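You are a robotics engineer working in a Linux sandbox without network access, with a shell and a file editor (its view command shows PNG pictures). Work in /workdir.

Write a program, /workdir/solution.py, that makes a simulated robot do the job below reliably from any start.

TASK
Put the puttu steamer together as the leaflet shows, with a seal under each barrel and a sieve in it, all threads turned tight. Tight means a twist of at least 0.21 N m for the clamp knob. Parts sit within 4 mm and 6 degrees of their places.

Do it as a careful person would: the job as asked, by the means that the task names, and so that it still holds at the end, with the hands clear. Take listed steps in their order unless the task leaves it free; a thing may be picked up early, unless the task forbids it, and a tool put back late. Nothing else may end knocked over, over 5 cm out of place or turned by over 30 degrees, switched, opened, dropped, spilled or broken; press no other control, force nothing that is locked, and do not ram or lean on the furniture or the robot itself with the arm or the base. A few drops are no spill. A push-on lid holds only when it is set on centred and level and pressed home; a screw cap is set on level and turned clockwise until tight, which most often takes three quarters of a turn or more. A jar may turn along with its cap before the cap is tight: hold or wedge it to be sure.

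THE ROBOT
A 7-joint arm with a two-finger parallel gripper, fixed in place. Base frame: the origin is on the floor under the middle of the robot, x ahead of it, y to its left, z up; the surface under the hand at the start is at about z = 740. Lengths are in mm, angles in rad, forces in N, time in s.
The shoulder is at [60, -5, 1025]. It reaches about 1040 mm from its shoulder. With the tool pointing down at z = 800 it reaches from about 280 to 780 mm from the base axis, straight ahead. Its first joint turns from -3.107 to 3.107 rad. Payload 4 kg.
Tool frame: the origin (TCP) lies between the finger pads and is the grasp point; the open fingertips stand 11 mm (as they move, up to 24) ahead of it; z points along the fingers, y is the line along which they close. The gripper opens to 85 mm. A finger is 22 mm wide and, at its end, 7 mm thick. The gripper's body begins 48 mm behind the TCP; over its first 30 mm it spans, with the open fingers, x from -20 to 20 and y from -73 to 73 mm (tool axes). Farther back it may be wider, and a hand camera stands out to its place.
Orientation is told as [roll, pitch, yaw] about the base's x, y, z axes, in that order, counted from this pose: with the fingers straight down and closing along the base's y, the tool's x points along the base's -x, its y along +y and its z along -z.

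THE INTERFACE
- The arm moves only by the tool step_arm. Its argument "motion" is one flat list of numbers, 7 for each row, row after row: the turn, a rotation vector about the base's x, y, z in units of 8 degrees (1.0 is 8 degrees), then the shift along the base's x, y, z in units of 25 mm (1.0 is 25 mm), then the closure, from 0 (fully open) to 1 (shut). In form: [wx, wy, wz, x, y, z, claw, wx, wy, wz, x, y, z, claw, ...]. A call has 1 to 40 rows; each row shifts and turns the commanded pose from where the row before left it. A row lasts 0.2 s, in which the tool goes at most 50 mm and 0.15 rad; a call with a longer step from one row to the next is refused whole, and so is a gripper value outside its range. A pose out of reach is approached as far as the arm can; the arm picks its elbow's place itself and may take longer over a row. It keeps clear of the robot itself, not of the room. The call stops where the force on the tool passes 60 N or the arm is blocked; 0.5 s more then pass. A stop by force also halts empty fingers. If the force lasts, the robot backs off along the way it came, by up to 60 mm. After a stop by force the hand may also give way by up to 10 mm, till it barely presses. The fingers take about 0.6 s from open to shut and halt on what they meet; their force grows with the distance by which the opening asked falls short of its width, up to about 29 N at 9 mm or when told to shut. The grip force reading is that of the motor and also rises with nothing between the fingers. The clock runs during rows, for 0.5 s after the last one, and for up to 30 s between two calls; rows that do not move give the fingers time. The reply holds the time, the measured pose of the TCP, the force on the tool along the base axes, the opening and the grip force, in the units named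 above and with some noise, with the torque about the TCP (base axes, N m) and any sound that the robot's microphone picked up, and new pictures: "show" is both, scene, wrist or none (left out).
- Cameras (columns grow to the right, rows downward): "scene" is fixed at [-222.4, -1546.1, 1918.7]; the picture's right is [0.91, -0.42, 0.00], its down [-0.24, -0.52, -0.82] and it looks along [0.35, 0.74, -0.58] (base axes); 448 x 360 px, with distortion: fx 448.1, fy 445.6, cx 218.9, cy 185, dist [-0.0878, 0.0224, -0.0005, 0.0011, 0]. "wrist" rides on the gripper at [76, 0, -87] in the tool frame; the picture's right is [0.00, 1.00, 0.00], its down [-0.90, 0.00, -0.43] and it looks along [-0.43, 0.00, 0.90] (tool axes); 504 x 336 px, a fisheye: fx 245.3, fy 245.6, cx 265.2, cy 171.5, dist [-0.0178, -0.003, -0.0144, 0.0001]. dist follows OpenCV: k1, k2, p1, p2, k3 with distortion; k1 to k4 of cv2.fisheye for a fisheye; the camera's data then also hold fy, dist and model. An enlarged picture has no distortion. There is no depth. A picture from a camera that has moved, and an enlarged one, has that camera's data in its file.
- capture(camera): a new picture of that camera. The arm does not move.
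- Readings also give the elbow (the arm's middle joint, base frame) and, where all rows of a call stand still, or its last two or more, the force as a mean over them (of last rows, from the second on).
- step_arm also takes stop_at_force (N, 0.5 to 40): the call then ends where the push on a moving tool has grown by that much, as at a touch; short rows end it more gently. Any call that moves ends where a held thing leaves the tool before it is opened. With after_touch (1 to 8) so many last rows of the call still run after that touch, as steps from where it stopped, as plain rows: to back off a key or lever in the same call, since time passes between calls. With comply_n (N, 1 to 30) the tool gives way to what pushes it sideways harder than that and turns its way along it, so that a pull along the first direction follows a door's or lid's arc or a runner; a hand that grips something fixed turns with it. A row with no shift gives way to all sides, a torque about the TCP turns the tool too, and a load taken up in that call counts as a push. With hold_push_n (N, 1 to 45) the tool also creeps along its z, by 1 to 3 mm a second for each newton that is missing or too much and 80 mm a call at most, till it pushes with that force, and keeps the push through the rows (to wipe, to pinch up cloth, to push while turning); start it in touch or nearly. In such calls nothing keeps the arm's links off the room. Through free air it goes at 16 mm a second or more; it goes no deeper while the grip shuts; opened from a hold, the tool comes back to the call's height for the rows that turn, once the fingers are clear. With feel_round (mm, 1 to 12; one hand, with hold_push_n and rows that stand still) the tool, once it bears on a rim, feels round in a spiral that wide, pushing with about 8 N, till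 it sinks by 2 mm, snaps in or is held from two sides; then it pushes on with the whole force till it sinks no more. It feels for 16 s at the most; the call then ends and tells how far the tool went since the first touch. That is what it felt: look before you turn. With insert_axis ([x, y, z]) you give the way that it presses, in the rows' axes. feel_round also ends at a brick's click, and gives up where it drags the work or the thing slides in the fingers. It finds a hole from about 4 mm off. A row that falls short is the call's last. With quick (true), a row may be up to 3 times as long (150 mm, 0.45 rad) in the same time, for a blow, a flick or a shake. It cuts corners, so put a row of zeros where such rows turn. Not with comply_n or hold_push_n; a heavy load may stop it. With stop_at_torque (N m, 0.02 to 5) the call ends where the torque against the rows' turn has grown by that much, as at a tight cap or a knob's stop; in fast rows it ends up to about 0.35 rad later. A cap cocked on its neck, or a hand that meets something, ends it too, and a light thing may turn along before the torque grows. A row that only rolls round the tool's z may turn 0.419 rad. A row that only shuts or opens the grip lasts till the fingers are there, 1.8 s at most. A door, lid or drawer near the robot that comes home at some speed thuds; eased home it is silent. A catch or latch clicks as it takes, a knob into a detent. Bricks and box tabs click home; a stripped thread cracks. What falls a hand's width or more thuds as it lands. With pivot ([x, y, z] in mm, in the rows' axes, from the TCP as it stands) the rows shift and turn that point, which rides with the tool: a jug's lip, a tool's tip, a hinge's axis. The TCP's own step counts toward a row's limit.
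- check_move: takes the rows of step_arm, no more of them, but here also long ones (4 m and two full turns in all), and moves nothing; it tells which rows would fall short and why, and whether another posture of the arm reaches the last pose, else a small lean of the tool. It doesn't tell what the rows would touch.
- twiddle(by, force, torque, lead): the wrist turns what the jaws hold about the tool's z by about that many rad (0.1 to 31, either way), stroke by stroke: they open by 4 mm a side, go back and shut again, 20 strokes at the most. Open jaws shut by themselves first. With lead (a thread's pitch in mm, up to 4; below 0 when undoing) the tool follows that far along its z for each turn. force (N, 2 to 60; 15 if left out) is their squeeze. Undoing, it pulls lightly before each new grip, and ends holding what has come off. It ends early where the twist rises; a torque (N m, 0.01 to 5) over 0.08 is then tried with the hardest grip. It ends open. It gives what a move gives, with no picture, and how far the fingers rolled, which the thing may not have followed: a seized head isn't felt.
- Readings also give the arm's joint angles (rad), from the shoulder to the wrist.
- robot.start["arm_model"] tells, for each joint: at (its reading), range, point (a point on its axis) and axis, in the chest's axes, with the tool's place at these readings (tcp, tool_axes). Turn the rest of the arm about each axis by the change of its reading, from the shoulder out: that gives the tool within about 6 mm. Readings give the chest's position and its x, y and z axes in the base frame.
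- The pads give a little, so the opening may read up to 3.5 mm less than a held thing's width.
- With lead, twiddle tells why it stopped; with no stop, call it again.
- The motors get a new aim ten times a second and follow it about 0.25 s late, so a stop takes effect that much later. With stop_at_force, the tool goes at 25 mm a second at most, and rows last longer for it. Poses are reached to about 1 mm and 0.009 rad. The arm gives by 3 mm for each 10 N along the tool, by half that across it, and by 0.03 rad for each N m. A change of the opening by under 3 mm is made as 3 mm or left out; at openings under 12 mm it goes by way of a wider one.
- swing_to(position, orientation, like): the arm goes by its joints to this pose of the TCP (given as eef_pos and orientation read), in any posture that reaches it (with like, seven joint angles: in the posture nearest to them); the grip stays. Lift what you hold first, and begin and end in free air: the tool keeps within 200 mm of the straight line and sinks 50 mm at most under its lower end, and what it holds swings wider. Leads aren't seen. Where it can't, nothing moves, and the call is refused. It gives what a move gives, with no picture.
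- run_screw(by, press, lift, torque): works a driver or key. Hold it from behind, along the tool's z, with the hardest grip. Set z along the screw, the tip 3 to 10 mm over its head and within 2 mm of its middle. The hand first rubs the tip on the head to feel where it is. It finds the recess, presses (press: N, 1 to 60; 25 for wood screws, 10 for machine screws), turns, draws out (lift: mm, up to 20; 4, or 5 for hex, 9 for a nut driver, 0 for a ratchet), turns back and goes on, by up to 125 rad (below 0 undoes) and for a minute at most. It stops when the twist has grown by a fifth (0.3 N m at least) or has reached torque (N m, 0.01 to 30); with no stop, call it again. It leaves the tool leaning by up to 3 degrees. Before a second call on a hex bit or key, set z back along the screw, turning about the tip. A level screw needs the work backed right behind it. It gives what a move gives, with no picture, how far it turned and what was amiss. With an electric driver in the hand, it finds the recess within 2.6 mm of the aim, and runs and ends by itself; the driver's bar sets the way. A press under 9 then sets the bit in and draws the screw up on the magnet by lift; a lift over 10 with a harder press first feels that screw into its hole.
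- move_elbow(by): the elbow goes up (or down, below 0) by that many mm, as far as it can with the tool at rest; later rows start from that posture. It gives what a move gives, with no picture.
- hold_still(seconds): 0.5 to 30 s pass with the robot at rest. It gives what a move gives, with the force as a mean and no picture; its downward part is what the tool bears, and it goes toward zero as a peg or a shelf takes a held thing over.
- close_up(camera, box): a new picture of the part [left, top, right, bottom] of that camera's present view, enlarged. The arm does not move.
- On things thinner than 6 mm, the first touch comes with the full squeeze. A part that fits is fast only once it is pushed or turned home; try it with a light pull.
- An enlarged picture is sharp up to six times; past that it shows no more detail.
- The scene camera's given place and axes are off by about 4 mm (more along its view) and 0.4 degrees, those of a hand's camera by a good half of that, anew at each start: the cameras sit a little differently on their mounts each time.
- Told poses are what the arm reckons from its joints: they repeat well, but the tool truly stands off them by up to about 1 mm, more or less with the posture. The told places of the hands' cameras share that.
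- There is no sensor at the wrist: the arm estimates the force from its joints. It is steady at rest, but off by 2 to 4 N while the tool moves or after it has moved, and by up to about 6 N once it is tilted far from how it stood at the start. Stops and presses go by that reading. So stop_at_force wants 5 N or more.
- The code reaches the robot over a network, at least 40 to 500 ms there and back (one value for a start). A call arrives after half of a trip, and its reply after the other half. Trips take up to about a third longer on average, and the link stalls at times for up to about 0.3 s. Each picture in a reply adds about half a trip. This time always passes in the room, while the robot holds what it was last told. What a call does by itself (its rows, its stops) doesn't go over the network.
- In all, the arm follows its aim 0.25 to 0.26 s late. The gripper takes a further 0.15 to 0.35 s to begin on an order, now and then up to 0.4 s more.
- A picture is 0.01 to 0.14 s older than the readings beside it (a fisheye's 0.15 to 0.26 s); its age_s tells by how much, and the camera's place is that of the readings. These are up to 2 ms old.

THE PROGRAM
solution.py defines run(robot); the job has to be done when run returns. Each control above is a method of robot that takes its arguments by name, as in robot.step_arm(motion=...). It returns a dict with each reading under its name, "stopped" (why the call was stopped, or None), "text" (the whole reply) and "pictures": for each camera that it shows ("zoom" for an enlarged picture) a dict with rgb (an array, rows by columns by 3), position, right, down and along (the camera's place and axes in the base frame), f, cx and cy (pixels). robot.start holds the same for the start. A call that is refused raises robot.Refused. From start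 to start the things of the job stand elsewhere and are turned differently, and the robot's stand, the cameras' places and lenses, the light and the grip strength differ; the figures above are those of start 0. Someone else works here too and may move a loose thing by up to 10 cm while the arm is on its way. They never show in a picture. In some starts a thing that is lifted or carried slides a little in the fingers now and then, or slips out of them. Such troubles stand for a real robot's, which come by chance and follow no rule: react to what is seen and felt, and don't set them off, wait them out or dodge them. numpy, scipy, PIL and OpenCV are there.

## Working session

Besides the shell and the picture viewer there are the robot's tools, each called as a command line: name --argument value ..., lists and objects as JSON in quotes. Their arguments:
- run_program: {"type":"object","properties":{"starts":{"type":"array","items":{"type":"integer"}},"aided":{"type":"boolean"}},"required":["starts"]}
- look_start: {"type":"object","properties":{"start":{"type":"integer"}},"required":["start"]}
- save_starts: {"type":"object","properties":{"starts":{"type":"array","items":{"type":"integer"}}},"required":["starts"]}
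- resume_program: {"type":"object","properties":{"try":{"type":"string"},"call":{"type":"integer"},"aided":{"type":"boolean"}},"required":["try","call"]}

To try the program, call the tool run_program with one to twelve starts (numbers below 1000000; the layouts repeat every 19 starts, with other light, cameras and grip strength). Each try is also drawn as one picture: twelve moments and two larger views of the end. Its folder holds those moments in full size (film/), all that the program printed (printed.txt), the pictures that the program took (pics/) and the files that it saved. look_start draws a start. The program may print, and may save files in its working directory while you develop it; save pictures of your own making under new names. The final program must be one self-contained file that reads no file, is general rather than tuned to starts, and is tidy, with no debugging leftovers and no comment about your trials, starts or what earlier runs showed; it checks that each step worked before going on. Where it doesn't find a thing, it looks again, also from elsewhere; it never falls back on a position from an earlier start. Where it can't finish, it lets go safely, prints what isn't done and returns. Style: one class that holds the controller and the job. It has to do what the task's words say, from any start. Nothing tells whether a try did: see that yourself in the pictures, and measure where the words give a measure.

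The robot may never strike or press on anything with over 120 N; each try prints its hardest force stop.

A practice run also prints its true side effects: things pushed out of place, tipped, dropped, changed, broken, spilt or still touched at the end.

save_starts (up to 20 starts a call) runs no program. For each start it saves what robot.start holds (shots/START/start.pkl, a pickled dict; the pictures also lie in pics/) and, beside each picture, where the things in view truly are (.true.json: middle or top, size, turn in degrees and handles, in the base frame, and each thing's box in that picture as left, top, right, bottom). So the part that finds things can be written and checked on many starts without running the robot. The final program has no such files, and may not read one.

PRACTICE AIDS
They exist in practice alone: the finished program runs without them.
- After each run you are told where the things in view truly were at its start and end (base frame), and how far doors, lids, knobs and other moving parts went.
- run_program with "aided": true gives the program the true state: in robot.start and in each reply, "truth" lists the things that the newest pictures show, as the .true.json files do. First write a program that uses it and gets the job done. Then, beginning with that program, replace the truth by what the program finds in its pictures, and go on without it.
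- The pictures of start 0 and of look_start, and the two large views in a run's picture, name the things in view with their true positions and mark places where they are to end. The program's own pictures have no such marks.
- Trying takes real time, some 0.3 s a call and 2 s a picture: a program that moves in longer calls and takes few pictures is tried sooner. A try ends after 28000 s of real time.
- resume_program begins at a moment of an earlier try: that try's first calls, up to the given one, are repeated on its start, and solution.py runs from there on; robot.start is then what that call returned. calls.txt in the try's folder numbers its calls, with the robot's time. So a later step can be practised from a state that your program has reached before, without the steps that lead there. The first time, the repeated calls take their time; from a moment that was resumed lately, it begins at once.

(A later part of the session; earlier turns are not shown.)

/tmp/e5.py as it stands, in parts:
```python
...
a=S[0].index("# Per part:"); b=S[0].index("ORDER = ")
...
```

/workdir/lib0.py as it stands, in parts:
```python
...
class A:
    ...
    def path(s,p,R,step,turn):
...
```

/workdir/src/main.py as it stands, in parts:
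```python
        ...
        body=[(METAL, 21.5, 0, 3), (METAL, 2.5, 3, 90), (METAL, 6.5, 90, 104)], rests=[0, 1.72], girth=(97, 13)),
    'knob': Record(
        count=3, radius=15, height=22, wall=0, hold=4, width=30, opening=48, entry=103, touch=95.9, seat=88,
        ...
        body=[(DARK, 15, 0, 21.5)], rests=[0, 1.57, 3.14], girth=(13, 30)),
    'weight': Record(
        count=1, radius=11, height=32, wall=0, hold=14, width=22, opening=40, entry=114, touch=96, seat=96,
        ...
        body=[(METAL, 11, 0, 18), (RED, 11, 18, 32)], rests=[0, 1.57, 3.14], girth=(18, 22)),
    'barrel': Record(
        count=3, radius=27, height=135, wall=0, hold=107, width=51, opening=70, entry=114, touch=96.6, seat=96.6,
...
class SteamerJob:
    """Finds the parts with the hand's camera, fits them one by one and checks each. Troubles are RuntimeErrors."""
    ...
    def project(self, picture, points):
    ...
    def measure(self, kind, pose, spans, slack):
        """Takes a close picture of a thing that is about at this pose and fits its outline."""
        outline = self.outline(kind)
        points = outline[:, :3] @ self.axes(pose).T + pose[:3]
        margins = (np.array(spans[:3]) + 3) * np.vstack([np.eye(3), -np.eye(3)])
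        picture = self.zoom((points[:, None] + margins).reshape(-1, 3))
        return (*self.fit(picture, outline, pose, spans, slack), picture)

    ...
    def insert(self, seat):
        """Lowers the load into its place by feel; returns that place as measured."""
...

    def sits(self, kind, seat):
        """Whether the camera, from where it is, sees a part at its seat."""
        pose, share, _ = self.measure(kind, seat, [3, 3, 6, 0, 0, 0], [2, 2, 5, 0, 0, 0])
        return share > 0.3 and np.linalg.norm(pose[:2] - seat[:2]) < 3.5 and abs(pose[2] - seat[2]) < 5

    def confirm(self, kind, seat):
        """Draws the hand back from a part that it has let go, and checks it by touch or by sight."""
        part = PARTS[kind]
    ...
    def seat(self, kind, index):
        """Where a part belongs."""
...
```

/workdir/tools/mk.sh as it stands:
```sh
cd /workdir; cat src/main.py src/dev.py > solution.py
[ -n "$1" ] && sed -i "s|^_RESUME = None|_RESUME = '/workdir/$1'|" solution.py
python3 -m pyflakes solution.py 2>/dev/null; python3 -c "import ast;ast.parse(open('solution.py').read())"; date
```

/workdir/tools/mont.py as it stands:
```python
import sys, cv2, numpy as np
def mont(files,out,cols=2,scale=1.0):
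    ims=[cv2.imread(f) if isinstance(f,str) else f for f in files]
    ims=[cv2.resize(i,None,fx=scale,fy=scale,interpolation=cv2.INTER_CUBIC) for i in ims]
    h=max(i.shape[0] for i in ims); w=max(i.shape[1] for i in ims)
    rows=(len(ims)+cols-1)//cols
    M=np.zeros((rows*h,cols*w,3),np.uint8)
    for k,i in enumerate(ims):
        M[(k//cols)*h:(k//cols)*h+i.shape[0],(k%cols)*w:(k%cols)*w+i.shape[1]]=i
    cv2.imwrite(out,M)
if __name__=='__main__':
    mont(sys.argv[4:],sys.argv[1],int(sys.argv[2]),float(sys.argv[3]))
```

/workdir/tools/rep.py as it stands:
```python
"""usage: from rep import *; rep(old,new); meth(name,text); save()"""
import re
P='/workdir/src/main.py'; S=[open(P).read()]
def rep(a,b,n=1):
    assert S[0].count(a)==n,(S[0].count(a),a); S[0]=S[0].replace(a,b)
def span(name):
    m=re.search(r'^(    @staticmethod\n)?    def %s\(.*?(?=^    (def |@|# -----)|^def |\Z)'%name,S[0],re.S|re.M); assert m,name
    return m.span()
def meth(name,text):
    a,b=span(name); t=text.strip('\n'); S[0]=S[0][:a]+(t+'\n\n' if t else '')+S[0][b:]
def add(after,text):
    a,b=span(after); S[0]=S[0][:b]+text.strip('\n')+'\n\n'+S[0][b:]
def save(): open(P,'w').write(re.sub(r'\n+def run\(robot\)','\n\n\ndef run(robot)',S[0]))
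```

run_program --starts '[0,3,9,10,7,16]' --aided true

```text
start 0: the program ran to its end; ended at 679 s after 233 calls; force stops 0; side effects: pt lid0 on the floor; picture: runs/028_start0/film.png
truly, at the start (base frame, mm): boiler gasket middle [477.0, -374.0, 744.0], turned -85.0 degrees; nozzle deck middle [493.0, 147.0, 755.0], turned -92.0 degrees; vent weight middle [398.0, 292.0, 756.0], turned 91.0 degrees; nozzle seal middle [254.0, 10.0, 744.0], turned 114.0 degrees; puttu barrel middle [646.0, 410.0, 808.0], turned -137.0 degrees; barrel sieve middle [276.0, -597.0, 792.0], turned -146.0 degrees; barrel lid middle [406.0, -570.0, 756.0], turned 168.0 degrees; nozzle seal middle [503.0, 334.0, 744.0], turned 52.0 degrees; puttu barrel middle [354.0, 355.0, 808.0], turned 47.0 degrees; barrel sieve middle [664.0, -484.0, 792.0], turned -1.0 degrees; barrel lid middle [251.0, -240.0, 756.0], turned 65.0 degrees; nozzle seal middle [288.0, 151.0, 744.0], turned 31.0 degrees; puttu barrel middle [614.0, 314.0, 808.0], turned -88.0 degrees; barrel sieve middle [350.0, -718.0, 792.0], turned -7.0 degrees; barrel lid middle [578.0, -632.0, 756.0], turned -31.0 degrees; clamp knob middle [614.0, -100.0, 751.0], turned 140.0 degrees
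truly, at the end (base frame, mm): boiler gasket middle [477.0, -374.0, 744.0], turned -85.0 degrees; nozzle deck middle [493.0, 147.0, 755.0], turned -92.0 degrees; vent weight middle [740.0, -290.0, 751.0], turned 85.0 degrees; nozzle seal middle [254.0, 10.0, 744.0], turned 114.0 degrees; puttu barrel middle [645.0, 410.0, 808.0], turned -137.0 degrees; barrel sieve middle [778.0, 404.0, 754.0], turned -14.0 degrees; nozzle seal middle [698.0, -486.0, 744.0], turned 172.0 degrees; puttu barrel middle [348.0, 356.0, 766.0], turned 9.0 degrees; barrel sieve middle [554.0, -216.0, 787.0], turned 18.0 degrees; barrel lid middle [532.0, -645.0, 756.0], turned 51.0 degrees; nozzle seal middle [288.0, 151.0, 744.0], turned 31.0 degrees; puttu barrel middle [614.0, 314.0, 808.0], turned -88.0 degrees; barrel sieve middle [350.0, -718.0, 792.0], turned -7.0 degrees; barrel lid middle [588.0, -633.0, 756.0], turned -30.0 degrees; clamp knob middle [687.0, 421.0, 755.0], turned 24.0 degrees; clamp knob middle [776.0, -614.0, 755.0], turned 62.0 degrees

start 3: the program ran to its end; ended at 630 s after 224 calls; force stops 0; side effects: none; picture: runs/028_start3/film.png
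truly, at the start (base frame, mm): boiler gasket middle [174.0, -608.0, 744.0], turned 133.0 degrees; nozzle deck middle [714.0, -258.0, 755.0], turned 137.0 degrees; vent weight middle [258.0, -298.0, 756.0], turned -141.0 degrees; nozzle seal middle [364.0, -149.0, 744.0], turned 74.0 degrees; puttu barrel middle [525.0, -72.0, 808.0], turned 174.0 degrees; barrel sieve middle [14.0, -691.0, 792.0], turned -32.0 degrees; barrel lid middle [103.0, -469.0, 756.0], turned -125.0 degrees; nozzle seal middle [595.0, 13.0, 744.0], turned 30.0 degrees; puttu barrel middle [815.0, -36.0, 808.0], turned -108.0 degrees; barrel sieve middle [141.0, -875.0, 792.0], turned 89.0 degrees; barrel lid middle [-159.0, -699.0, 756.0], turned 58.0 degrees; nozzle seal middle [469.0, -210.0, 744.0], turned 22.0 degrees; puttu barrel middle [686.0, 57.0, 808.0], turned 53.0 degrees; barrel sieve middle [324.0, -842.0, 792.0], turned 7.0 degrees; barrel lid middle [-75.0, -653.0, 756.0], turned 21.0 degrees; clamp knob middle [29.0, -563.0, 751.0], turned -138.0 degrees
truly, at the end (base frame, mm): boiler gasket middle [174.0, -608.0, 744.0], turned 133.0 degrees; nozzle deck middle [714.0, -258.0, 755.0], turned 137.0 degrees; vent weight middle [185.0, -867.0, 751.0], turned 55.0 degrees; nozzle seal middle [364.0, -149.0, 744.0], turned 74.0 degrees; puttu barrel middle [468.0, -99.0, 766.0], turned -57.0 degrees; barrel sieve middle [-28.0, -814.0, 754.0], turned 3.0 degrees; barrel lid middle [972.0, -116.0, 756.0], turned -4.0 degrees; nozzle seal middle [102.0, -979.0, 744.0], turned 168.0 degrees; puttu barrel middle [815.0, -36.0, 808.0], turned -108.0 degrees; barrel sieve middle [739.0, -85.0, 754.0], turned 34.0 degrees; barrel lid middle [-159.0, -699.0, 756.0], turned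 58.0 degrees; puttu barrel middle [686.0, 57.0, 808.0], turned 53.0 degrees; barrel sieve middle [324.0, -842.0, 792.0], turned 7.0 degrees; barrel lid middle [87.0, -838.0, 756.0], turned 54.0 degrees; clamp knob middle [934.0, -477.0, 751.0], turned 158.0 degrees; clamp knob middle [809.0, -180.0, 755.0], turned 152.0 degrees

start 9: the program ran to its end; ended at 131 s after 55 calls; force stops 0; side effects: none; picture: runs/028_start9/film.png
truly, at the start (base frame, mm): boiler gasket middle [456.0, -381.0, 744.0], turned 5.0 degrees; nozzle deck middle [476.0, 155.0, 755.0], turned -90.0 degrees; vent weight middle [267.0, -236.0, 756.0], turned -1.0 degrees; nozzle seal middle [267.0, 79.0, 744.0], turned 177.0 degrees; puttu barrel middle [610.0, 347.0, 808.0], turned 88.0 degrees; barrel sieve middle [497.0, -582.0, 792.0], turned 28.0 degrees; barrel lid middle [241.0, -402.0, 756.0], turned 6.0 degrees; nozzle seal middle [403.0, 448.0, 744.0], turned 94.0 degrees; puttu barrel middle [669.0, 193.0, 808.0], turned -150.0 degrees; barrel sieve middle [582.0, -646.0, 792.0], turned -87.0 degrees; barrel lid middle [283.0, -562.0, 756.0], turned 18.0 degrees; nozzle seal middle [375.0, 348.0, 744.0], turned 108.0 degrees; puttu barrel middle [657.0, 98.0, 808.0], turned 104.0 degrees; barrel sieve middle [378.0, -545.0, 792.0], turned -1.0 degrees; barrel lid middle [266.0, -709.0, 756.0], turned -159.0 degrees; clamp knob middle [284.0, -171.0, 751.0], turned -157.0 degrees
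truly, at the end (base frame, mm): boiler gasket middle [456.0, -381.0, 744.0], turned 5.0 degrees; nozzle deck middle [476.0, 155.0, 755.0], turned -90.0 degrees; vent weight middle [267.0, -236.0, 756.0], turned -1.0 degrees; puttu barrel middle [610.0, 347.0, 808.0], turned 88.0 degrees; barrel sieve middle [497.0, -582.0, 792.0], turned 28.0 degrees; barrel lid middle [241.0, -402.0, 756.0], turned 6.0 degrees; puttu barrel middle [669.0, 193.0, 808.0], turned -150.0 degrees; barrel sieve middle [582.0, -646.0, 792.0], turned -87.0 degrees; barrel lid middle [283.0, -562.0, 756.0], turned 18.0 degrees; puttu barrel middle [657.0, 98.0, 808.0], turned 104.0 degrees; barrel sieve middle [378.0, -545.0, 792.0], turned -1.0 degrees; barrel lid middle [266.0, -709.0, 756.0], turned -159.0 degrees; clamp knob middle [284.0, -171.0, 751.0], turned -157.0 degrees; clamp knob middle [282.0, -7.0, 751.0], turned -128.0 degrees; clamp knob middle [756.0, -443.0, 755.0], turned -47.0 degrees; puttu boiler middle [438.0, -120.0, 792.0], turned -90.0 degrees
EXP knob the arm fell short
Traceback (most recent call last):
  File "solution.py", line 1294, in run
    thing = min([t for t in j.loose if t.kind == kind and any(t is b for b in before)], key=lambda t: abs(j.radius(t.pose) - 500))
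ValueError: min() iterable argument is empty

start 10: the program ran to its end; ended at 632 s after 238 calls; force stops 0; side effects: none; picture: runs/028_start10/film.png
truly, at the start (base frame, mm): boiler gasket middle [490.0, -371.0, 744.0], turned -94.0 degrees; nozzle deck middle [465.0, 158.0, 755.0], turned -89.0 degrees; vent weight middle [222.0, -229.0, 756.0], turned 80.0 degrees; nozzle seal middle [289.0, 67.0, 744.0], turned -17.0 degrees; puttu barrel middle [667.0, 352.0, 808.0], turned -179.0 degrees; barrel sieve middle [741.0, -438.0, 792.0], turned -82.0 degrees; barrel lid middle [334.0, -440.0, 756.0], turned 148.0 degrees; nozzle seal middle [267.0, 191.0, 744.0], turned -14.0 degrees; puttu barrel middle [399.0, 361.0, 808.0], turned 84.0 degrees; barrel sieve middle [654.0, -628.0, 792.0], turned 135.0 degrees; barrel lid middle [259.0, -648.0, 756.0], turned -20.0 degrees; nozzle seal middle [273.0, 316.0, 744.0], turned 13.0 degrees; puttu barrel middle [632.0, -20.0, 808.0], turned 122.0 degrees; barrel sieve middle [541.0, -561.0, 792.0], turned 54.0 degrees; barrel lid middle [378.0, -629.0, 756.0], turned -14.0 degrees; clamp knob middle [306.0, -541.0, 751.0], turned -67.0 degrees
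truly, at the end (base frame, mm): boiler gasket middle [490.0, -371.0, 744.0], turned -94.0 degrees; nozzle deck middle [465.0, 158.0, 755.0], turned -89.0 degrees; vent weight middle [686.0, 391.0, 751.0], turned -92.0 degrees; nozzle seal middle [289.0, 67.0, 744.0], turned -17.0 degrees; puttu barrel middle [667.0, 352.0, 808.0], turned -179.0 degrees; barrel sieve middle [530.0, 280.0, 756.0], turned -9.0 degrees; barrel lid middle [827.0, -502.0, 756.0], turned -66.0 degrees; nozzle seal middle [267.0, 191.0, 744.0], turned -14.0 degrees; puttu barrel middle [387.0, 360.0, 766.0], turned -172.0 degrees; barrel sieve middle [654.0, -628.0, 792.0], turned 135.0 degrees; barrel lid middle [801.0, 454.0, 756.0], turned 112.0 degrees; nozzle seal middle [473.0, -76.0, 750.0], turned 7.0 degrees; puttu barrel middle [632.0, -20.0, 808.0], turned 122.0 degrees; barrel sieve middle [415.0, -298.0, 755.0], turned 78.0 degrees; barrel lid middle [378.0, -629.0, 756.0], turned -14.0 degrees; clamp knob middle [856.0, 347.0, 751.0], turned -174.0 degrees

start 7: the program ran to its end; ended at 661 s after 235 calls; force stops 0; side effects: none; picture: runs/028_start7/film.png
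truly, at the start (base frame, mm): boiler gasket middle [457.0, -452.0, 744.0], turned 1.0 degrees; nozzle deck middle [461.0, 130.0, 755.0], turned -82.0 degrees; vent weight middle [272.0, -102.0, 756.0], turned 147.0 degrees; nozzle seal middle [263.0, 286.0, 744.0], turned -155.0 degrees; puttu barrel middle [273.0, 201.0, 808.0], turned -131.0 degrees; barrel sieve middle [483.0, -761.0, 792.0], turned 140.0 degrees; barrel lid middle [489.0, -613.0, 756.0], turned 44.0 degrees; nozzle seal middle [274.0, 44.0, 744.0], turned -105.0 degrees; puttu barrel middle [727.0, 159.0, 808.0], turned 115.0 degrees; barrel sieve middle [310.0, -638.0, 792.0], turned -172.0 degrees; barrel lid middle [343.0, -759.0, 756.0], turned -154.0 degrees; nozzle seal middle [437.0, 403.0, 744.0], turned -41.0 degrees; puttu barrel middle [588.0, 336.0, 808.0], turned -24.0 degrees; barrel sieve middle [739.0, -431.0, 792.0], turned 103.0 degrees; barrel lid middle [269.0, -488.0, 756.0], turned -61.0 degrees; clamp knob middle [253.0, -305.0, 751.0], turned 69.0 degrees
truly, at the end (base frame, mm): boiler gasket middle [457.0, -452.0, 744.0], turned 1.0 degrees; nozzle deck middle [461.0, 130.0, 755.0], turned -82.0 degrees; vent weight middle [606.0, -482.0, 751.0], turned 61.0 degrees; puttu barrel middle [273.0, 201.0, 808.0], turned -131.0 degrees; barrel sieve middle [483.0, -761.0, 792.0], turned 140.0 degrees; nozzle seal middle [274.0, 44.0, 744.0], turned -105.0 degrees; puttu barrel middle [727.0, 159.0, 808.0], turned 115.0 degrees; barrel sieve middle [581.0, -761.0, 754.0], turned -146.0 degrees; barrel lid middle [343.0, -759.0, 756.0], turned -154.0 degrees; nozzle seal middle [477.0, -221.0, 750.0], turned 172.0 degrees; puttu barrel middle [539.0, 369.0, 766.0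], turned -101.0 degrees; barrel sieve middle [383.0, -493.0, 754.0], turned -23.0 degrees; barrel lid middle [616.0, -692.0, 756.0], turned -180.0 degrees; clamp knob middle [670.0, -412.0, 755.0], turned -39.0 degrees; clamp knob middle [285.0, -211.0, 751.0], turned 138.0 degrees; steamer leaflet middle [787.0, -143.0, 873.0], turned -104.0 degrees

start 16: the program ran to its end; ended at 159 s after 72 calls; force stops 0; side effects: none; picture: runs/028_start16/film.png
truly, at the start (base frame, mm): boiler gasket middle [509.0, -375.0, 744.0], turned -84.0 degrees; nozzle deck middle [528.0, 146.0, 755.0], turned -86.0 degrees; vent weight middle [263.0, 104.0, 756.0], turned 123.0 degrees; nozzle seal middle [260.0, -111.0, 744.0], turned 17.0 degrees; puttu barrel middle [378.0, 432.0, 808.0], turned -56.0 degrees; barrel sieve middle [357.0, -323.0, 792.0], turned 8.0 degrees; barrel lid middle [306.0, -703.0, 756.0], turned -96.0 degrees; nozzle seal middle [486.0, 360.0, 744.0], turned 95.0 degrees; puttu barrel middle [349.0, 238.0, 808.0], turned 121.0 degrees; barrel sieve middle [433.0, -532.0, 792.0], turned 151.0 degrees; barrel lid middle [350.0, -606.0, 756.0], turned -167.0 degrees; nozzle seal middle [258.0, 317.0, 744.0], turned -163.0 degrees; puttu barrel middle [397.0, 329.0, 808.0], turned 17.0 degrees; barrel sieve middle [288.0, -485.0, 792.0], turned -90.0 degrees; barrel lid middle [612.0, -599.0, 756.0], turned 120.0 degrees; clamp knob middle [315.0, -384.0, 751.0], turned 7.0 degrees
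truly, at the end (base frame, mm): boiler gasket middle [509.0, -375.0, 744.0], turned -84.0 degrees; nozzle deck middle [528.0, 146.0, 755.0], turned -86.0 degrees; vent weight middle [263.0, 104.0, 756.0], turned 123.0 degrees; nozzle seal middle [260.0, -111.0, 744.0], turned 17.0 degrees; puttu barrel middle [378.0, 432.0, 808.0], turned -56.0 degrees; barrel sieve middle [357.0, -323.0, 792.0], turned 8.0 degrees; barrel lid middle [306.0, -703.0, 756.0], turned -96.0 degrees; nozzle seal middle [486.0, 360.0, 744.0], turned 95.0 degrees; puttu barrel middle [349.0, 238.0, 808.0], turned 121.0 degrees; barrel sieve middle [433.0, -532.0, 792.0], turned 151.0 degrees; barrel lid middle [350.0, -606.0, 756.0], turned -167.0 degrees; puttu barrel middle [397.0, 329.0, 808.0], turned 17.0 degrees; barrel sieve middle [288.0, -485.0, 792.0], turned -90.0 degrees; barrel lid middle [612.0, -599.0, 756.0], turned 120.0 degrees; clamp knob middle [821.0, 365.0, 751.0], turned 139.0 degrees; clamp knob middle [861.0, -634.0, 755.0], turned 63.0 degrees
Traceback (most recent call last):
  File "solution.py", line 1294, in run
    thing = min([t for t in j.loose if t.kind == kind and any(t is b for b in before)], key=lambda t: abs(j.radius(t.pose) - 500))
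ValueError: min() iterable argument is empty
```

```bash
cd /workdir; for k in 0 3 10 7; do echo == $k; grep -E "STRAY|PRINT|Traceb" runs/028_start$k/log.txt | cut -c1-220; ls runs/028_start$k | grep stray | tr '\n' ' '; done; grep -E "reach|PRINT" runs/028_start9/log.txt | cut -c1-400; grep -E "DETECT" runs/028_start9/log.txt runs/028_start16/log.txt| cut -c1-700
```

```text
== 0
STRAY {'name': 'vent weight', 'centre': [740.0, -290.0, 751.0], 'size': [22.0, 22.0, 32.0], 'yaw': 85.0, 'tilt': 90, 'foot_top_z': [736.0, 766.0]}
STRAY {'name': 'barrel sieve', 'centre': [778.0, 404.0, 754.0], 'size': [44.0, 44.0, 104.0], 'yaw': -14.0, 'tilt': 99, 'foot_top_z': [724.0, 784.0]}
STRAY {'name': 'puttu barrel', 'centre': [348.0, 356.0, 766.0], 'size': [51.0, 52.0, 135.0], 'yaw': 9.0, 'tilt': 90, 'foot_top_z': [738.0, 795.0]}
STRAY {'name': 'barrel sieve', 'centre': [554.0, -216.0, 787.0], 'size': [44.0, 44.0, 104.0], 'yaw': 18.0, 'tilt': 54, 'foot_top_z': [733.0, 842.0]}
STRAY {'name': 'barrel lid', 'centre': [532.0, -645.0, 756.0], 'size': [59.0, 59.0, 31.0], 'yaw': 51.0, 'tilt': 144, 'foot_top_z': [722.0, 791.0]}
STRAY {'name': 'clamp knob', 'centre': [687.0, 421.0, 755.0], 'size': [30.0, 30.0, 22.0], 'yaw': 24.0, 'tilt': 88, 'foot_top_z': [733.0, 776.0]}
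stray_0_weight.pkl stray_1_sieve.pkl stray_2_barrel.pkl stray_3_sieve.pkl stray_4_lid.pkl stray_5_knob.pkl == 3
STRAY {'name': 'vent weight', 'centre': [185.0, -867.0, 751.0], 'size': [22.0, 22.0, 32.0], 'yaw': 55.0, 'tilt': 89, 'foot_top_z': [735.0, 766.0]}
STRAY {'name': 'puttu barrel', 'centre': [468.0, -99.0, 766.0], 'size': [51.0, 52.0, 135.0], 'yaw': -57.0, 'tilt': 90, 'foot_top_z': [738.0, 794.0]}
STRAY {'name': 'barrel sieve', 'centre': [-28.0, -814.0, 754.0], 'size': [44.0, 44.0, 104.0], 'yaw': 3.0, 'tilt': 99, 'foot_top_z': [716.0, 792.0]}
STRAY {'name': 'nozzle seal', 'centre': [102.0, -979.0, 744.0], 'size': [58.0, 55.0, 9.0], 'yaw': 168.0, 'tilt': 180, 'foot_top_z': [740.0, 749.0]}
STRAY {'name': 'barrel sieve', 'centre': [739.0, -85.0, 754.0], 'size': [44.0, 44.0, 104.0], 'yaw': 34.0, 'tilt': 99, 'foot_top_z': [722.0, 786.0]}
STRAY {'name': 'barrel lid', 'centre': [87.0, -838.0, 756.0], 'size': [59.0, 59.0, 31.0], 'yaw': 54.0, 'tilt': 180, 'foot_top_z': [740.0, 771.0]}
STRAY {'name': 'clamp knob', 'centre': [934.0, -477.0, 751.0], 'size': [30.0, 30.0, 22.0], 'yaw': 158.0, 'tilt': 180, 'foot_top_z': [740.0, 762.0]}
stray_0_weight.pkl stray_1_barrel.pkl stray_2_sieve.pkl stray_3_seal.pkl stray_4_sieve.pkl stray_5_lid.pkl stray_6_knob.pkl == 10
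STRAY {'name': 'vent weight', 'centre': [686.0, 391.0, 751.0], 'size': [22.0, 22.0, 32.0], 'yaw': -92.0, 'tilt': 89, 'foot_top_z': [735.0, 766.0]}
STRAY {'name': 'barrel sieve', 'centre': [530.0, 280.0, 756.0], 'size': [44.0, 44.0, 104.0], 'yaw': -9.0, 'tilt': 96, 'foot_top_z': [720.0, 792.0]}
STRAY {'name': 'barrel lid', 'centre': [827.0, -502.0, 756.0], 'size': [59.0, 59.0, 31.0], 'yaw': -66.0, 'tilt': 144, 'foot_top_z': [722.0, 790.0]}
STRAY {'name': 'puttu barrel', 'centre': [387.0, 360.0, 766.0], 'size': [51.0, 52.0, 135.0], 'yaw': -172.0, 'tilt': 90, 'foot_top_z': [731.0, 802.0]}
STRAY {'name': 'nozzle seal', 'centre': [473.0, -76.0, 750.0], 'size': [58.0, 55.0, 9.0], 'yaw': 7.0, 'tilt': 180, 'foot_top_z': [746.0, 755.0]}
STRAY {'name': 'barrel sieve', 'centre': [415.0, -298.0, 755.0], 'size': [44.0, 44.0, 104.0], 'yaw': 78.0, 'tilt': 97, 'foot_top_z': [718.0, 792.0]}
STRAY {'name': 'clamp knob', 'centre': [856.0, 347.0, 751.0], 'size': [30.0, 30.0, 22.0], 'yaw': -174.0, 'tilt': 180, 'foot_top_z': [740.0, 762.0]}
stray_0_weight.pkl stray_1_sieve.pkl stray_2_lid.pkl stray_3_barrel.pkl stray_4_seal.pkl stray_5_sieve.pkl stray_6_knob.pkl == 7
STRAY {'name': 'vent weight', 'centre': [606.0, -482.0, 751.0], 'size': [22.0, 22.0, 32.0], 'yaw': 61.0, 'tilt': 89, 'foot_top_z': [735.0, 766.0]}
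STRAY {'name': 'barrel sieve', 'centre': [581.0, -761.0, 754.0], 'size': [44.0, 44.0, 104.0], 'yaw': -146.0, 'tilt': 99, 'foot_top_z': [722.0, 786.0]}
STRAY {'name': 'nozzle seal', 'centre': [477.0, -221.0, 750.0], 'size': [58.0, 55.0, 9.0], 'yaw': 172.0, 'tilt': 0, 'foot_top_z': [746.0, 755.0]}
STRAY {'name': 'puttu barrel', 'centre': [539.0, 369.0, 766.0], 'size': [51.0, 52.0, 135.0], 'yaw': -101.0, 'tilt': 90, 'foot_top_z': [731.0, 802.0]}
STRAY {'name': 'barrel sieve', 'centre': [383.0, -493.0, 754.0], 'size': [44.0, 44.0, 104.0], 'yaw': -23.0, 'tilt': 99, 'foot_top_z': [721.0, 787.0]}
STRAY {'name': 'barrel lid', 'centre': [616.0, -692.0, 756.0], 'size': [59.0, 59.0, 31.0], 'yaw': -180.0, 'tilt': 144, 'foot_top_z': [726.0, 786.0]}
STRAY {'name': 'clamp knob', 'centre': [670.0, -412.0, 755.0], 'size': [30.0, 30.0, 22.0], 'yaw': -39.0, 'tilt': 88, 'foot_top_z': [735.0, 774.0]}
stray_0_weight.pkl stray_1_sieve.pkl stray_2_seal.pkl stray_3_barrel.pkl stray_4_sieve.pkl stray_5_lid.pkl stray_6_knob.pkl   #55 t131.1 rows28  p[470.4, -346.0, 913.5] F[-0.3, 4.0, -1.3] T-0.69 w48.4 j7 0.216 e1298 ['out of reach, approached as far as the arm can: row 14 (row 14: joint 4 at its end (1 is at the shoulder); sho']
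PRINT EXP knob the arm fell short
PRINT Traceback (most recent call last):
runs/028_start9/log.txt:DETECT #16 t26.8 (['weight'], array([ 451.25, -121.25,  740.  ,    0.  ,    0.  ,    3.18]), [('dec', 494, 154, 0.85), ('gas', 459, -384, 0.79), ('sea', 271, 79, 0.87), ('sea', 379, 349, 0.85), ('sea', 406, 449, 0.75), ('lid', 244, -406, 0.75), ('lid', 271, -709, 0.61), ('lid', 286, -566, 0.6), ('sie', 379, -546, 0.87), ('sie', 584, -649, 0.84), ('sie', 499, -584, 0.82), ('kno', 311, -461, 0.96), ('kno', 286, -9, 0.95), ('kno', 269, -239, 0.93), ('bar', 611, 346, 0.65), ('bar', 659, 96, 0.6), ('bar', 671, 191, 0.39)])
runs/028_start9/log.txt:DETECT #28 t50.0 (['weight'], array([ 451.25, -123.75,  740.  ,    0.  ,    0.  ,    3.15]), [('dec', 494, 154, 0.87), ('gas', 459, -384, 0.84), ('sea', 271, 79, 0.85), ('sea', 379, 349, 0.85), ('sea', 406, 449, 0.78), ('lid', 241, -404, 0.69), ('lid', 286, -564, 0.68), ('lid', 271, -709, 0.59), ('sie', 379, -546, 0.9), ('sie', 499, -584, 0.86), ('sie', 584, -649, 0.84), ('kno', 266, -239, 0.97), ('kno', 311, -461, 0.97), ('kno', 286, -9, 0.97), ('bar', 611, 346, 0.63), ('bar', 659, 96, 0.52), ('bar', 671, 191, 0.39)])
runs/028_start9/log.txt:DETECT #44 t89.3 (['weight'], array([ 451.25, -121.25,  740.  ,    0.  ,    0.  ,    3.15]), [('dec', 491, 154, 0.87), ('gas', 456, -381, 0.88), ('sea', 376, 349, 0.87), ('sea', 269, 79, 0.84), ('sea', 404, 449, 0.8), ('lid', 244, -401, 0.76), ('lid', 286, -561, 0.75), ('lid', 269, -706, 0.68), ('sie', 379, -546, 0.91), ('sie', 496, -581, 0.89), ('sie', 581, -646, 0.88), ('kno', 266, -236, 0.97), ('kno', 311, -459, 0.97), ('kno', 284, -9, 0.97), ('bar', 609, 346, 0.68), ('bar', 656, 96, 0.55), ('bar', 669, 191, 0.42)])
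runs/028_start16/log.txt:DETECT #18 t26.4 (['weight'], array([ 451.25, -118.75,  740.  ,    0.  ,    0.  ,    3.17]), [('dec', 541, 149, 0.85), ('gas', 511, -374, 0.77), ('sea', 486, 361, 0.8), ('sea', 261, -109, 0.5), ('sea', 256, 321, 0.48), ('lid', 611, -599, 0.82), ('lid', 354, -604, 0.72), ('lid', 309, -701, 0.67), ('sie', 356, -321, 0.86), ('sie', 434, -531, 0.86), ('sie', 291, -484, 0.82), ('kno', 256, 106, 0.96), ('kno', 316, -384, 0.94), ('kno', 264, -259, 0.93), ('bar', 349, 239, 0.76), ('bar', 396, 329, 0.69), ('bar', 376, 434, 0.35)])
runs/028_start16/log.txt:DETECT #30 t46.8 (['weight'], array([ 451.25, -118.75,  740.  ,    0.  ,    0.  ,    3.17]), [('dec', 541, 149, 0.86), ('gas', 511, -374, 0.83), ('sea', 486, 361, 0.77), ('sea', 256, 319, 0.55), ('sea', 261, -109, 0.55), ('lid', 611, -599, 0.84), ('lid', 354, -604, 0.73), ('lid', 309, -699, 0.68), ('sie', 356, -321, 0.9), ('sie', 434, -531, 0.88), ('sie', 289, -484, 0.84), ('kno', 261, -259, 0.96), ('kno', 261, 106, 0.96), ('kno', 316, -384, 0.95), ('bar', 349, 239, 0.71), ('bar', 396, 331, 0.61), ('bar', 376, 434, 0.39)])
runs/028_start16/log.txt:DETECT #44 t80.3 (['weight'], array([ 451.25, -121.25,  740.  ,    0.  ,    0.  ,    3.15]), [('dec', 541, 146, 0.87), ('gas', 511, -376, 0.86), ('sea', 486, 359, 0.77), ('sea', 261, -111, 0.6), ('sea', 259, 319, 0.57), ('lid', 611, -599, 0.83), ('lid', 351, -604, 0.75), ('lid', 306, -701, 0.66), ('sie', 356, -321, 0.92), ('sie', 434, -531, 0.89), ('sie', 289, -484, 0.85), ('kno', 261, -259, 0.96), ('kno', 259, 106, 0.96), ('kno', 316, -384, 0.96), ('bar', 349, 239, 0.72), ('bar', 396, 329, 0.67), ('bar', 376, 431, 0.4)])
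```

View /workdir/runs/028_start10/film.png

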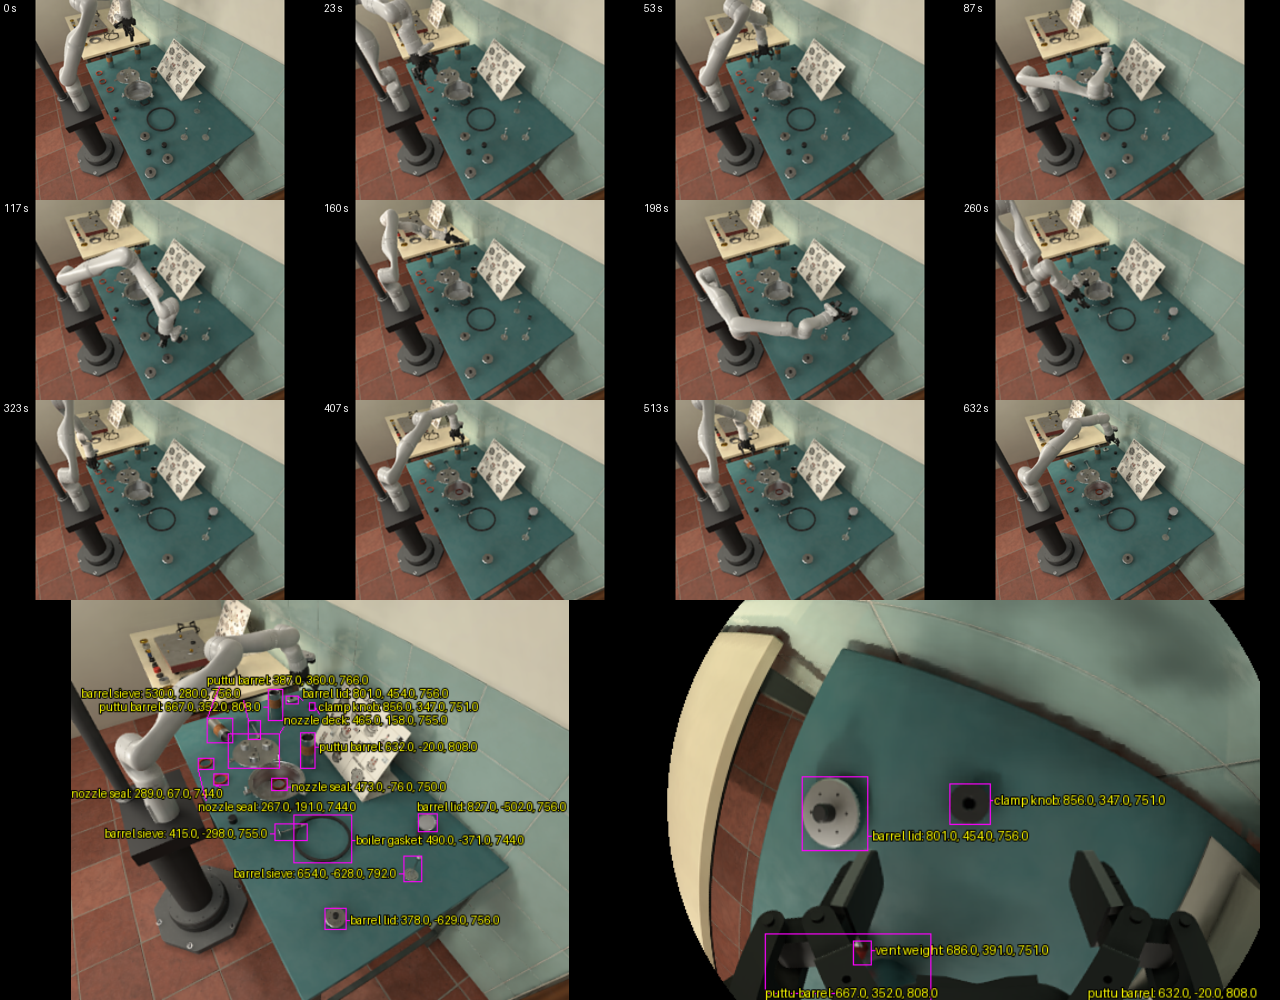

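```bash
cd /workdir; cat > tools/t_sv.py <<'EOF'
import sys,pickle,glob,numpy as np,cv2
sys.path[:0]=['/workdir/src','/workdir/tools']
import main
from mont import mont
def load(f): return pickle.load(open(f,'rb'))
def job(state):
    j=main.SteamerJob.__new__(main.SteamerJob); j.__dict__.update(state); return j
if __name__=='__main__':
    ims=[]
    for f in sys.argv[1:]:
        d=load(f); j=job(d['state'])
        row=[]
        for sw,lean,p,tr,pos,R in d['views']:
            c=j.project(p,np.array(d['target'],float)[None])[0]
            im=cv2.getRectSubPix(p['rgb'][:,:,::-1].copy(),(150,150),tuple(map(float,c)))
            row.append(cv2.resize(im,None,fx=2,fy=2,interpolation=cv2.INTER_CUBIC))
        ims+=(row+[np.zeros_like(row[0])]*5)[:5]
    mont(ims,'/workdir/v/a.png',5,1)
EOF
python3 tools/t_sv.py runs/028_start0/stray_*.pkl
```

```text
(no output)
```

View /workdir/v/a.png

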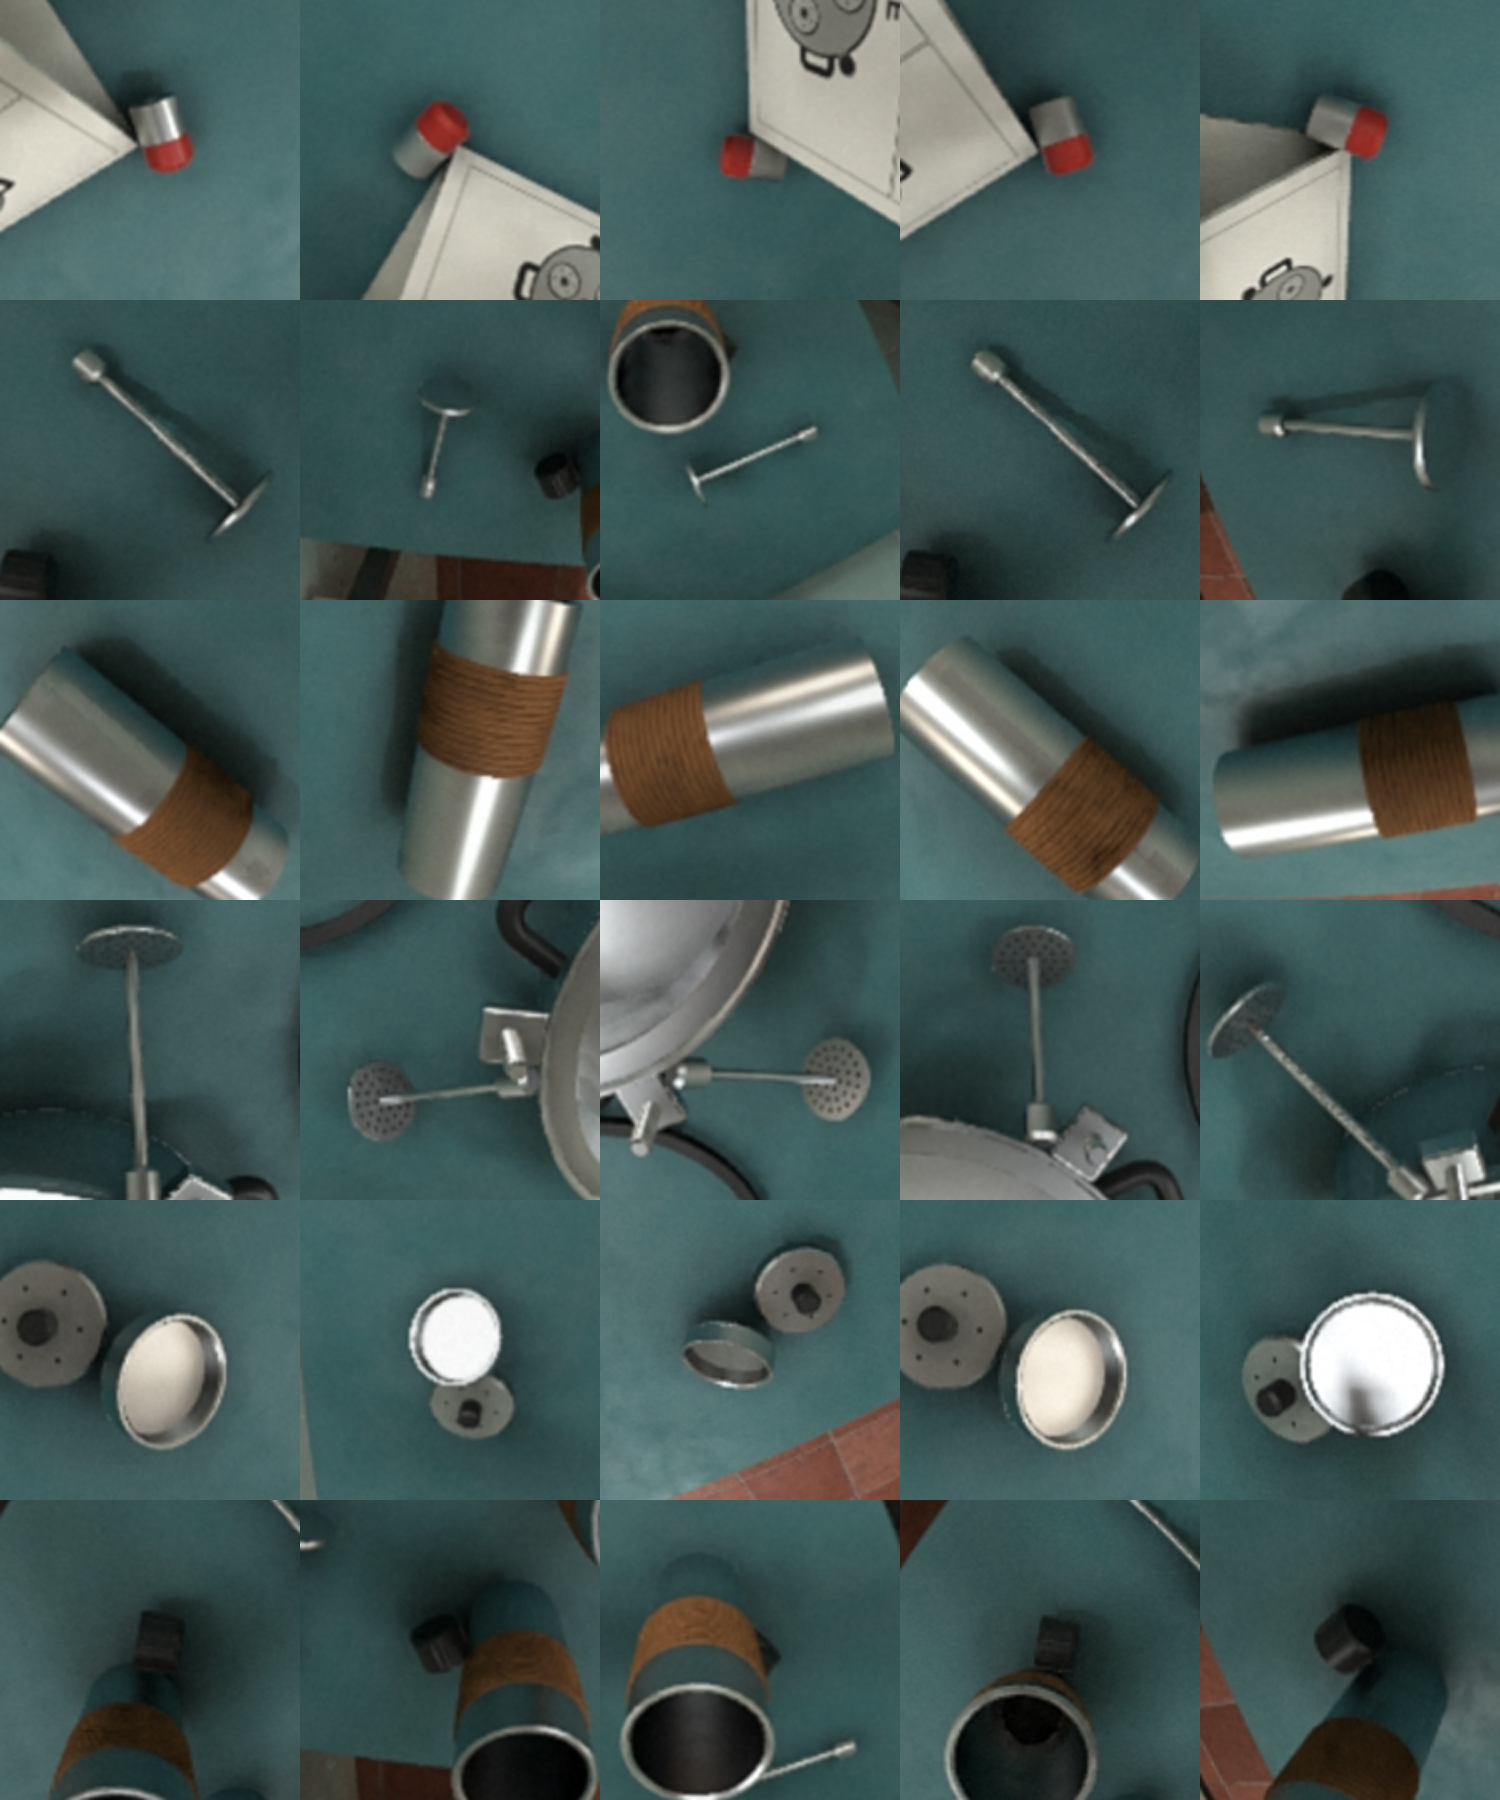

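```bash
cd /workdir; for kind in knob weight barrel sieve lid; do echo == $kind; cat runs/027_start*/log.txt | grep "_sits_$kind" | sed -E 's/.*share ([0-9.]+) at .* d \[([^]]*)\].*/\1 [\2]/' | tr -s ' ' | tr '\n' ';' | cut -c1-1500; echo; done
```

```text
== knob
0.74 [-0.7 0.61 0.72];0.70 [-0.01 0.33 -0.79];0.72 [-0.51 0.22 0.42];0.68 [ 0.19 -0.04 0.21];0.71 [ 0.36 0.51 -0.59];0.71 [0.29 0.4 0.71];0.75 [-0.29 1.03 1.16];0.79 [0.18 0.46 1.16];0.65 [-0.05 0.72 1.22];0.71 [-0.07 0.05 1.04];0.63 [ 0.29 -0.12 0.3 ];0.69 [0.09 0.04 1.05];0.75 [-0.17 0.25 0.5 ];0.75 [ 0.69 0.51 -0.19];0.80 [-0.43 0.67 1.03];0.67 [-0.25 0.35 0.31];0.69 [-0.09 -0.18 -0.51];0.75 [-0.23 0.18 0.12];0.73 [-0.4 0.54 0.81];0.67 [0.12 0.07 0.26];0.78 [-0.55 0.64 1.1 ];0.75 [ 0.26 -0.58 0.82];0.73 [ 0.58 -0.78 -0.03];0.69 [ 0.08 -0.41 0.74];0.77 [-0.28 0.81 0.83];0.73 [ 0.58 1.13 -0.1 ];0.78 [-0.28 0.67 1.04];0.71 [ 0.17 -0.15 0.11];0.76 [-0.01 -0.37 -0.22];0.71 [-0.5 -0.53 0.08];0.69 [-0.57 -0.34 -0.76];0.77 [-0.22 -1.04 -0.05];

== weight
0.93 [-0.62 -0.02 -0.79];0.93 [-0.79 0.17 -0.44];0.96 [ 0.17 -0.44 0.28];0.95 [-0.11 0.18 0.15];0.93 [ 0.12 0.55 -0.4 ];0.78 [ 0.1 0.37 -0.67];0.92 [-0.76 0.1 -0.08];0.93 [ 0.09 0.48 -0.09];1.00 [-0.59 0.47 -0.37];0.96 [-1.14 0.25 -1.28];

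== barrel
0.94 [ 0.23 -0.1 0.39];0.81 [0.89 0.16 0.74];0.86 [-0.01 0.02 0.6 ];0.77 [ 1.62 -0.66 2.92];0.60 [2.19 0.8 2.7 ];0.95 [-0.05 0.42 0.86];0.75 [ 1.12 -1.72 2.86];0.63 [ 1.25 -1.87 4.34];0.77 [-0.16 -0.78 1.27];0.89 [ 0.67 -0.47 0.55];0.78 [ 0.03 -0.19 0.28];0.89 [-3.9 -1.09 0.42];0.92 [-4.35 -1.11 1.17];0.91 [ 0.46 0.17 -0.16];0.80 [0.26 0.27 0.09];0.98 [ 0.39 -0.79 0.52];0.91 [0.54 0.68 0.66];0.79 [0.74 0.33 0.57];0.88 [-0.18 -0. 0.59];0.92 [0.77 0.13 0.53];0.87 [-4.38 -1.73 0.42];0.86 [-4.83 -1.39 1.4 ];0.99 [ 0.74 -2.13 0.22];0.95 [-0.06 -2.12 0.45];0.91 [ 0.31 -0.03 -0.3 ];0.80 [ 0.1 0.17 -0.47];0.88 [ 0.08 0.03 -0.6 ];

== sieve
0.37 [ 0.63 -0.07 0.32];0.54 [-0.35 1.04 -2.25];0.83 [ 0.03 0.25 -3.48];0.40 [0.72 0.31 2.42];0.40 [0.91 0.14 2.31];0.45 [0.64 0.6 2.16];0.41 [ 0.64 -0.4 0.79];0.84 [ 0.58 0.28 -3.23];0.82 [ 0.04 0.52 -3.14];0.55 [ 1.06 -1.13 4.56];0.45 [ 0.35 0.24 -2.78];0.48 [ 0.42 -1.28 0.69];0.78 [ 0.55 -0.43 -3.85];0.79 [ 0.76 -0.38 -3.54];0.42 [ 0.67 -1.03 1.69];0.86 [ 0.8 -2.02 -3.11];0.84 [-0.48 -0.35 -3.83];0.41 [0.34 0.66 0.63];0.57 [-0.87 0.19 -3.16];

== lid
0.57 [ 3.43 -0.91 6.01];0.56 [0.27 0.16 5.96];0.51 [2.09 0.16 4.78];0.50 [ 1.97 -0.3 6.65];0.77 [ 1.1 0.15 10.35];0.93 [ 0.37 -0.22 1.1 ];0.87 [ 0.99 -0.8 1.43];0.83 [0.56 0.02 1.21];0.93 [ 0.35 -0.23 1.49];0.80 [ 0.48 -1.19 1.86];0.81 [ 0.38 -1.26 1.35];0.57 [ 2.12 -3.37 5.93];0.79 [ 0.74 -1.13 9.91];0.77 [ 0.98 -0.42 0.84];0.57 [ 2.12 -3.35 6.71];0.64 [ 0.39 -1.2 5.77];0.86 [-0.93 -1.6 1.14];0.78 [ 0.53 -0.27 1.33];0.51 [1.1 0.04 4.22];
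```

```bash
cd /workdir; cat > /tmp/e7.py <<'EOF'
import sys,re; sys.path.insert(0,'/workdir/tools')
from rep import *
import rep as R
s=R.S[0]
a=s.index("    'knob': Record("); b=s.index("    'weight': Record("); c=s.index("    'barrel': Record(")
R.S[0]=s[:a]+s[b:c]+s[a:b]+s[c:]
meth('sits','''
    def sits(self, kind, seat):
        """Whether the camera, from where it is, sees a part at its seat; a knob has to be down its thread."""
        free = kind == 'knob'
        pose, share, _ = self.measure(kind, seat, [4, 4, 8 * free, 0, 0, 0], [2, 2, 5 * free, 0, 0, 0])
        return share > 0.3 and np.linalg.norm(pose[:2] - seat[:2]) < 5 and abs(pose[2] - seat[2]) < 4
''')
save()
EOF
python3 /tmp/e7.py; python3 tools/t_det.py | cut -c1-30; bash tools/mk.sh
```

```text
0 2.8s [] B[ 448.75 -118.75   
1 2.8s [] B[ 551.25 -121.25   
2 2.7s [] B[ 308.75 -401.25   
3 2.8s [] B[ 378.75 -401.25   
6 3.0s [] B[ 306.25 -406.25   
9 2.9s [] B[ 451.25 -123.75   
10 2.8s [] B[ 448.75 -121.25  
11 2.6s [] B[451.25 -71.25   3
12 2.7s [] B[ 376.25 -403.75  
15 2.9s [] B[ 411.25 -438.75  
17 2.9s [] B[ 503.75 -171.25  
18 2.9s [] B[ 451.25 -168.75  
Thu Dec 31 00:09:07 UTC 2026
```

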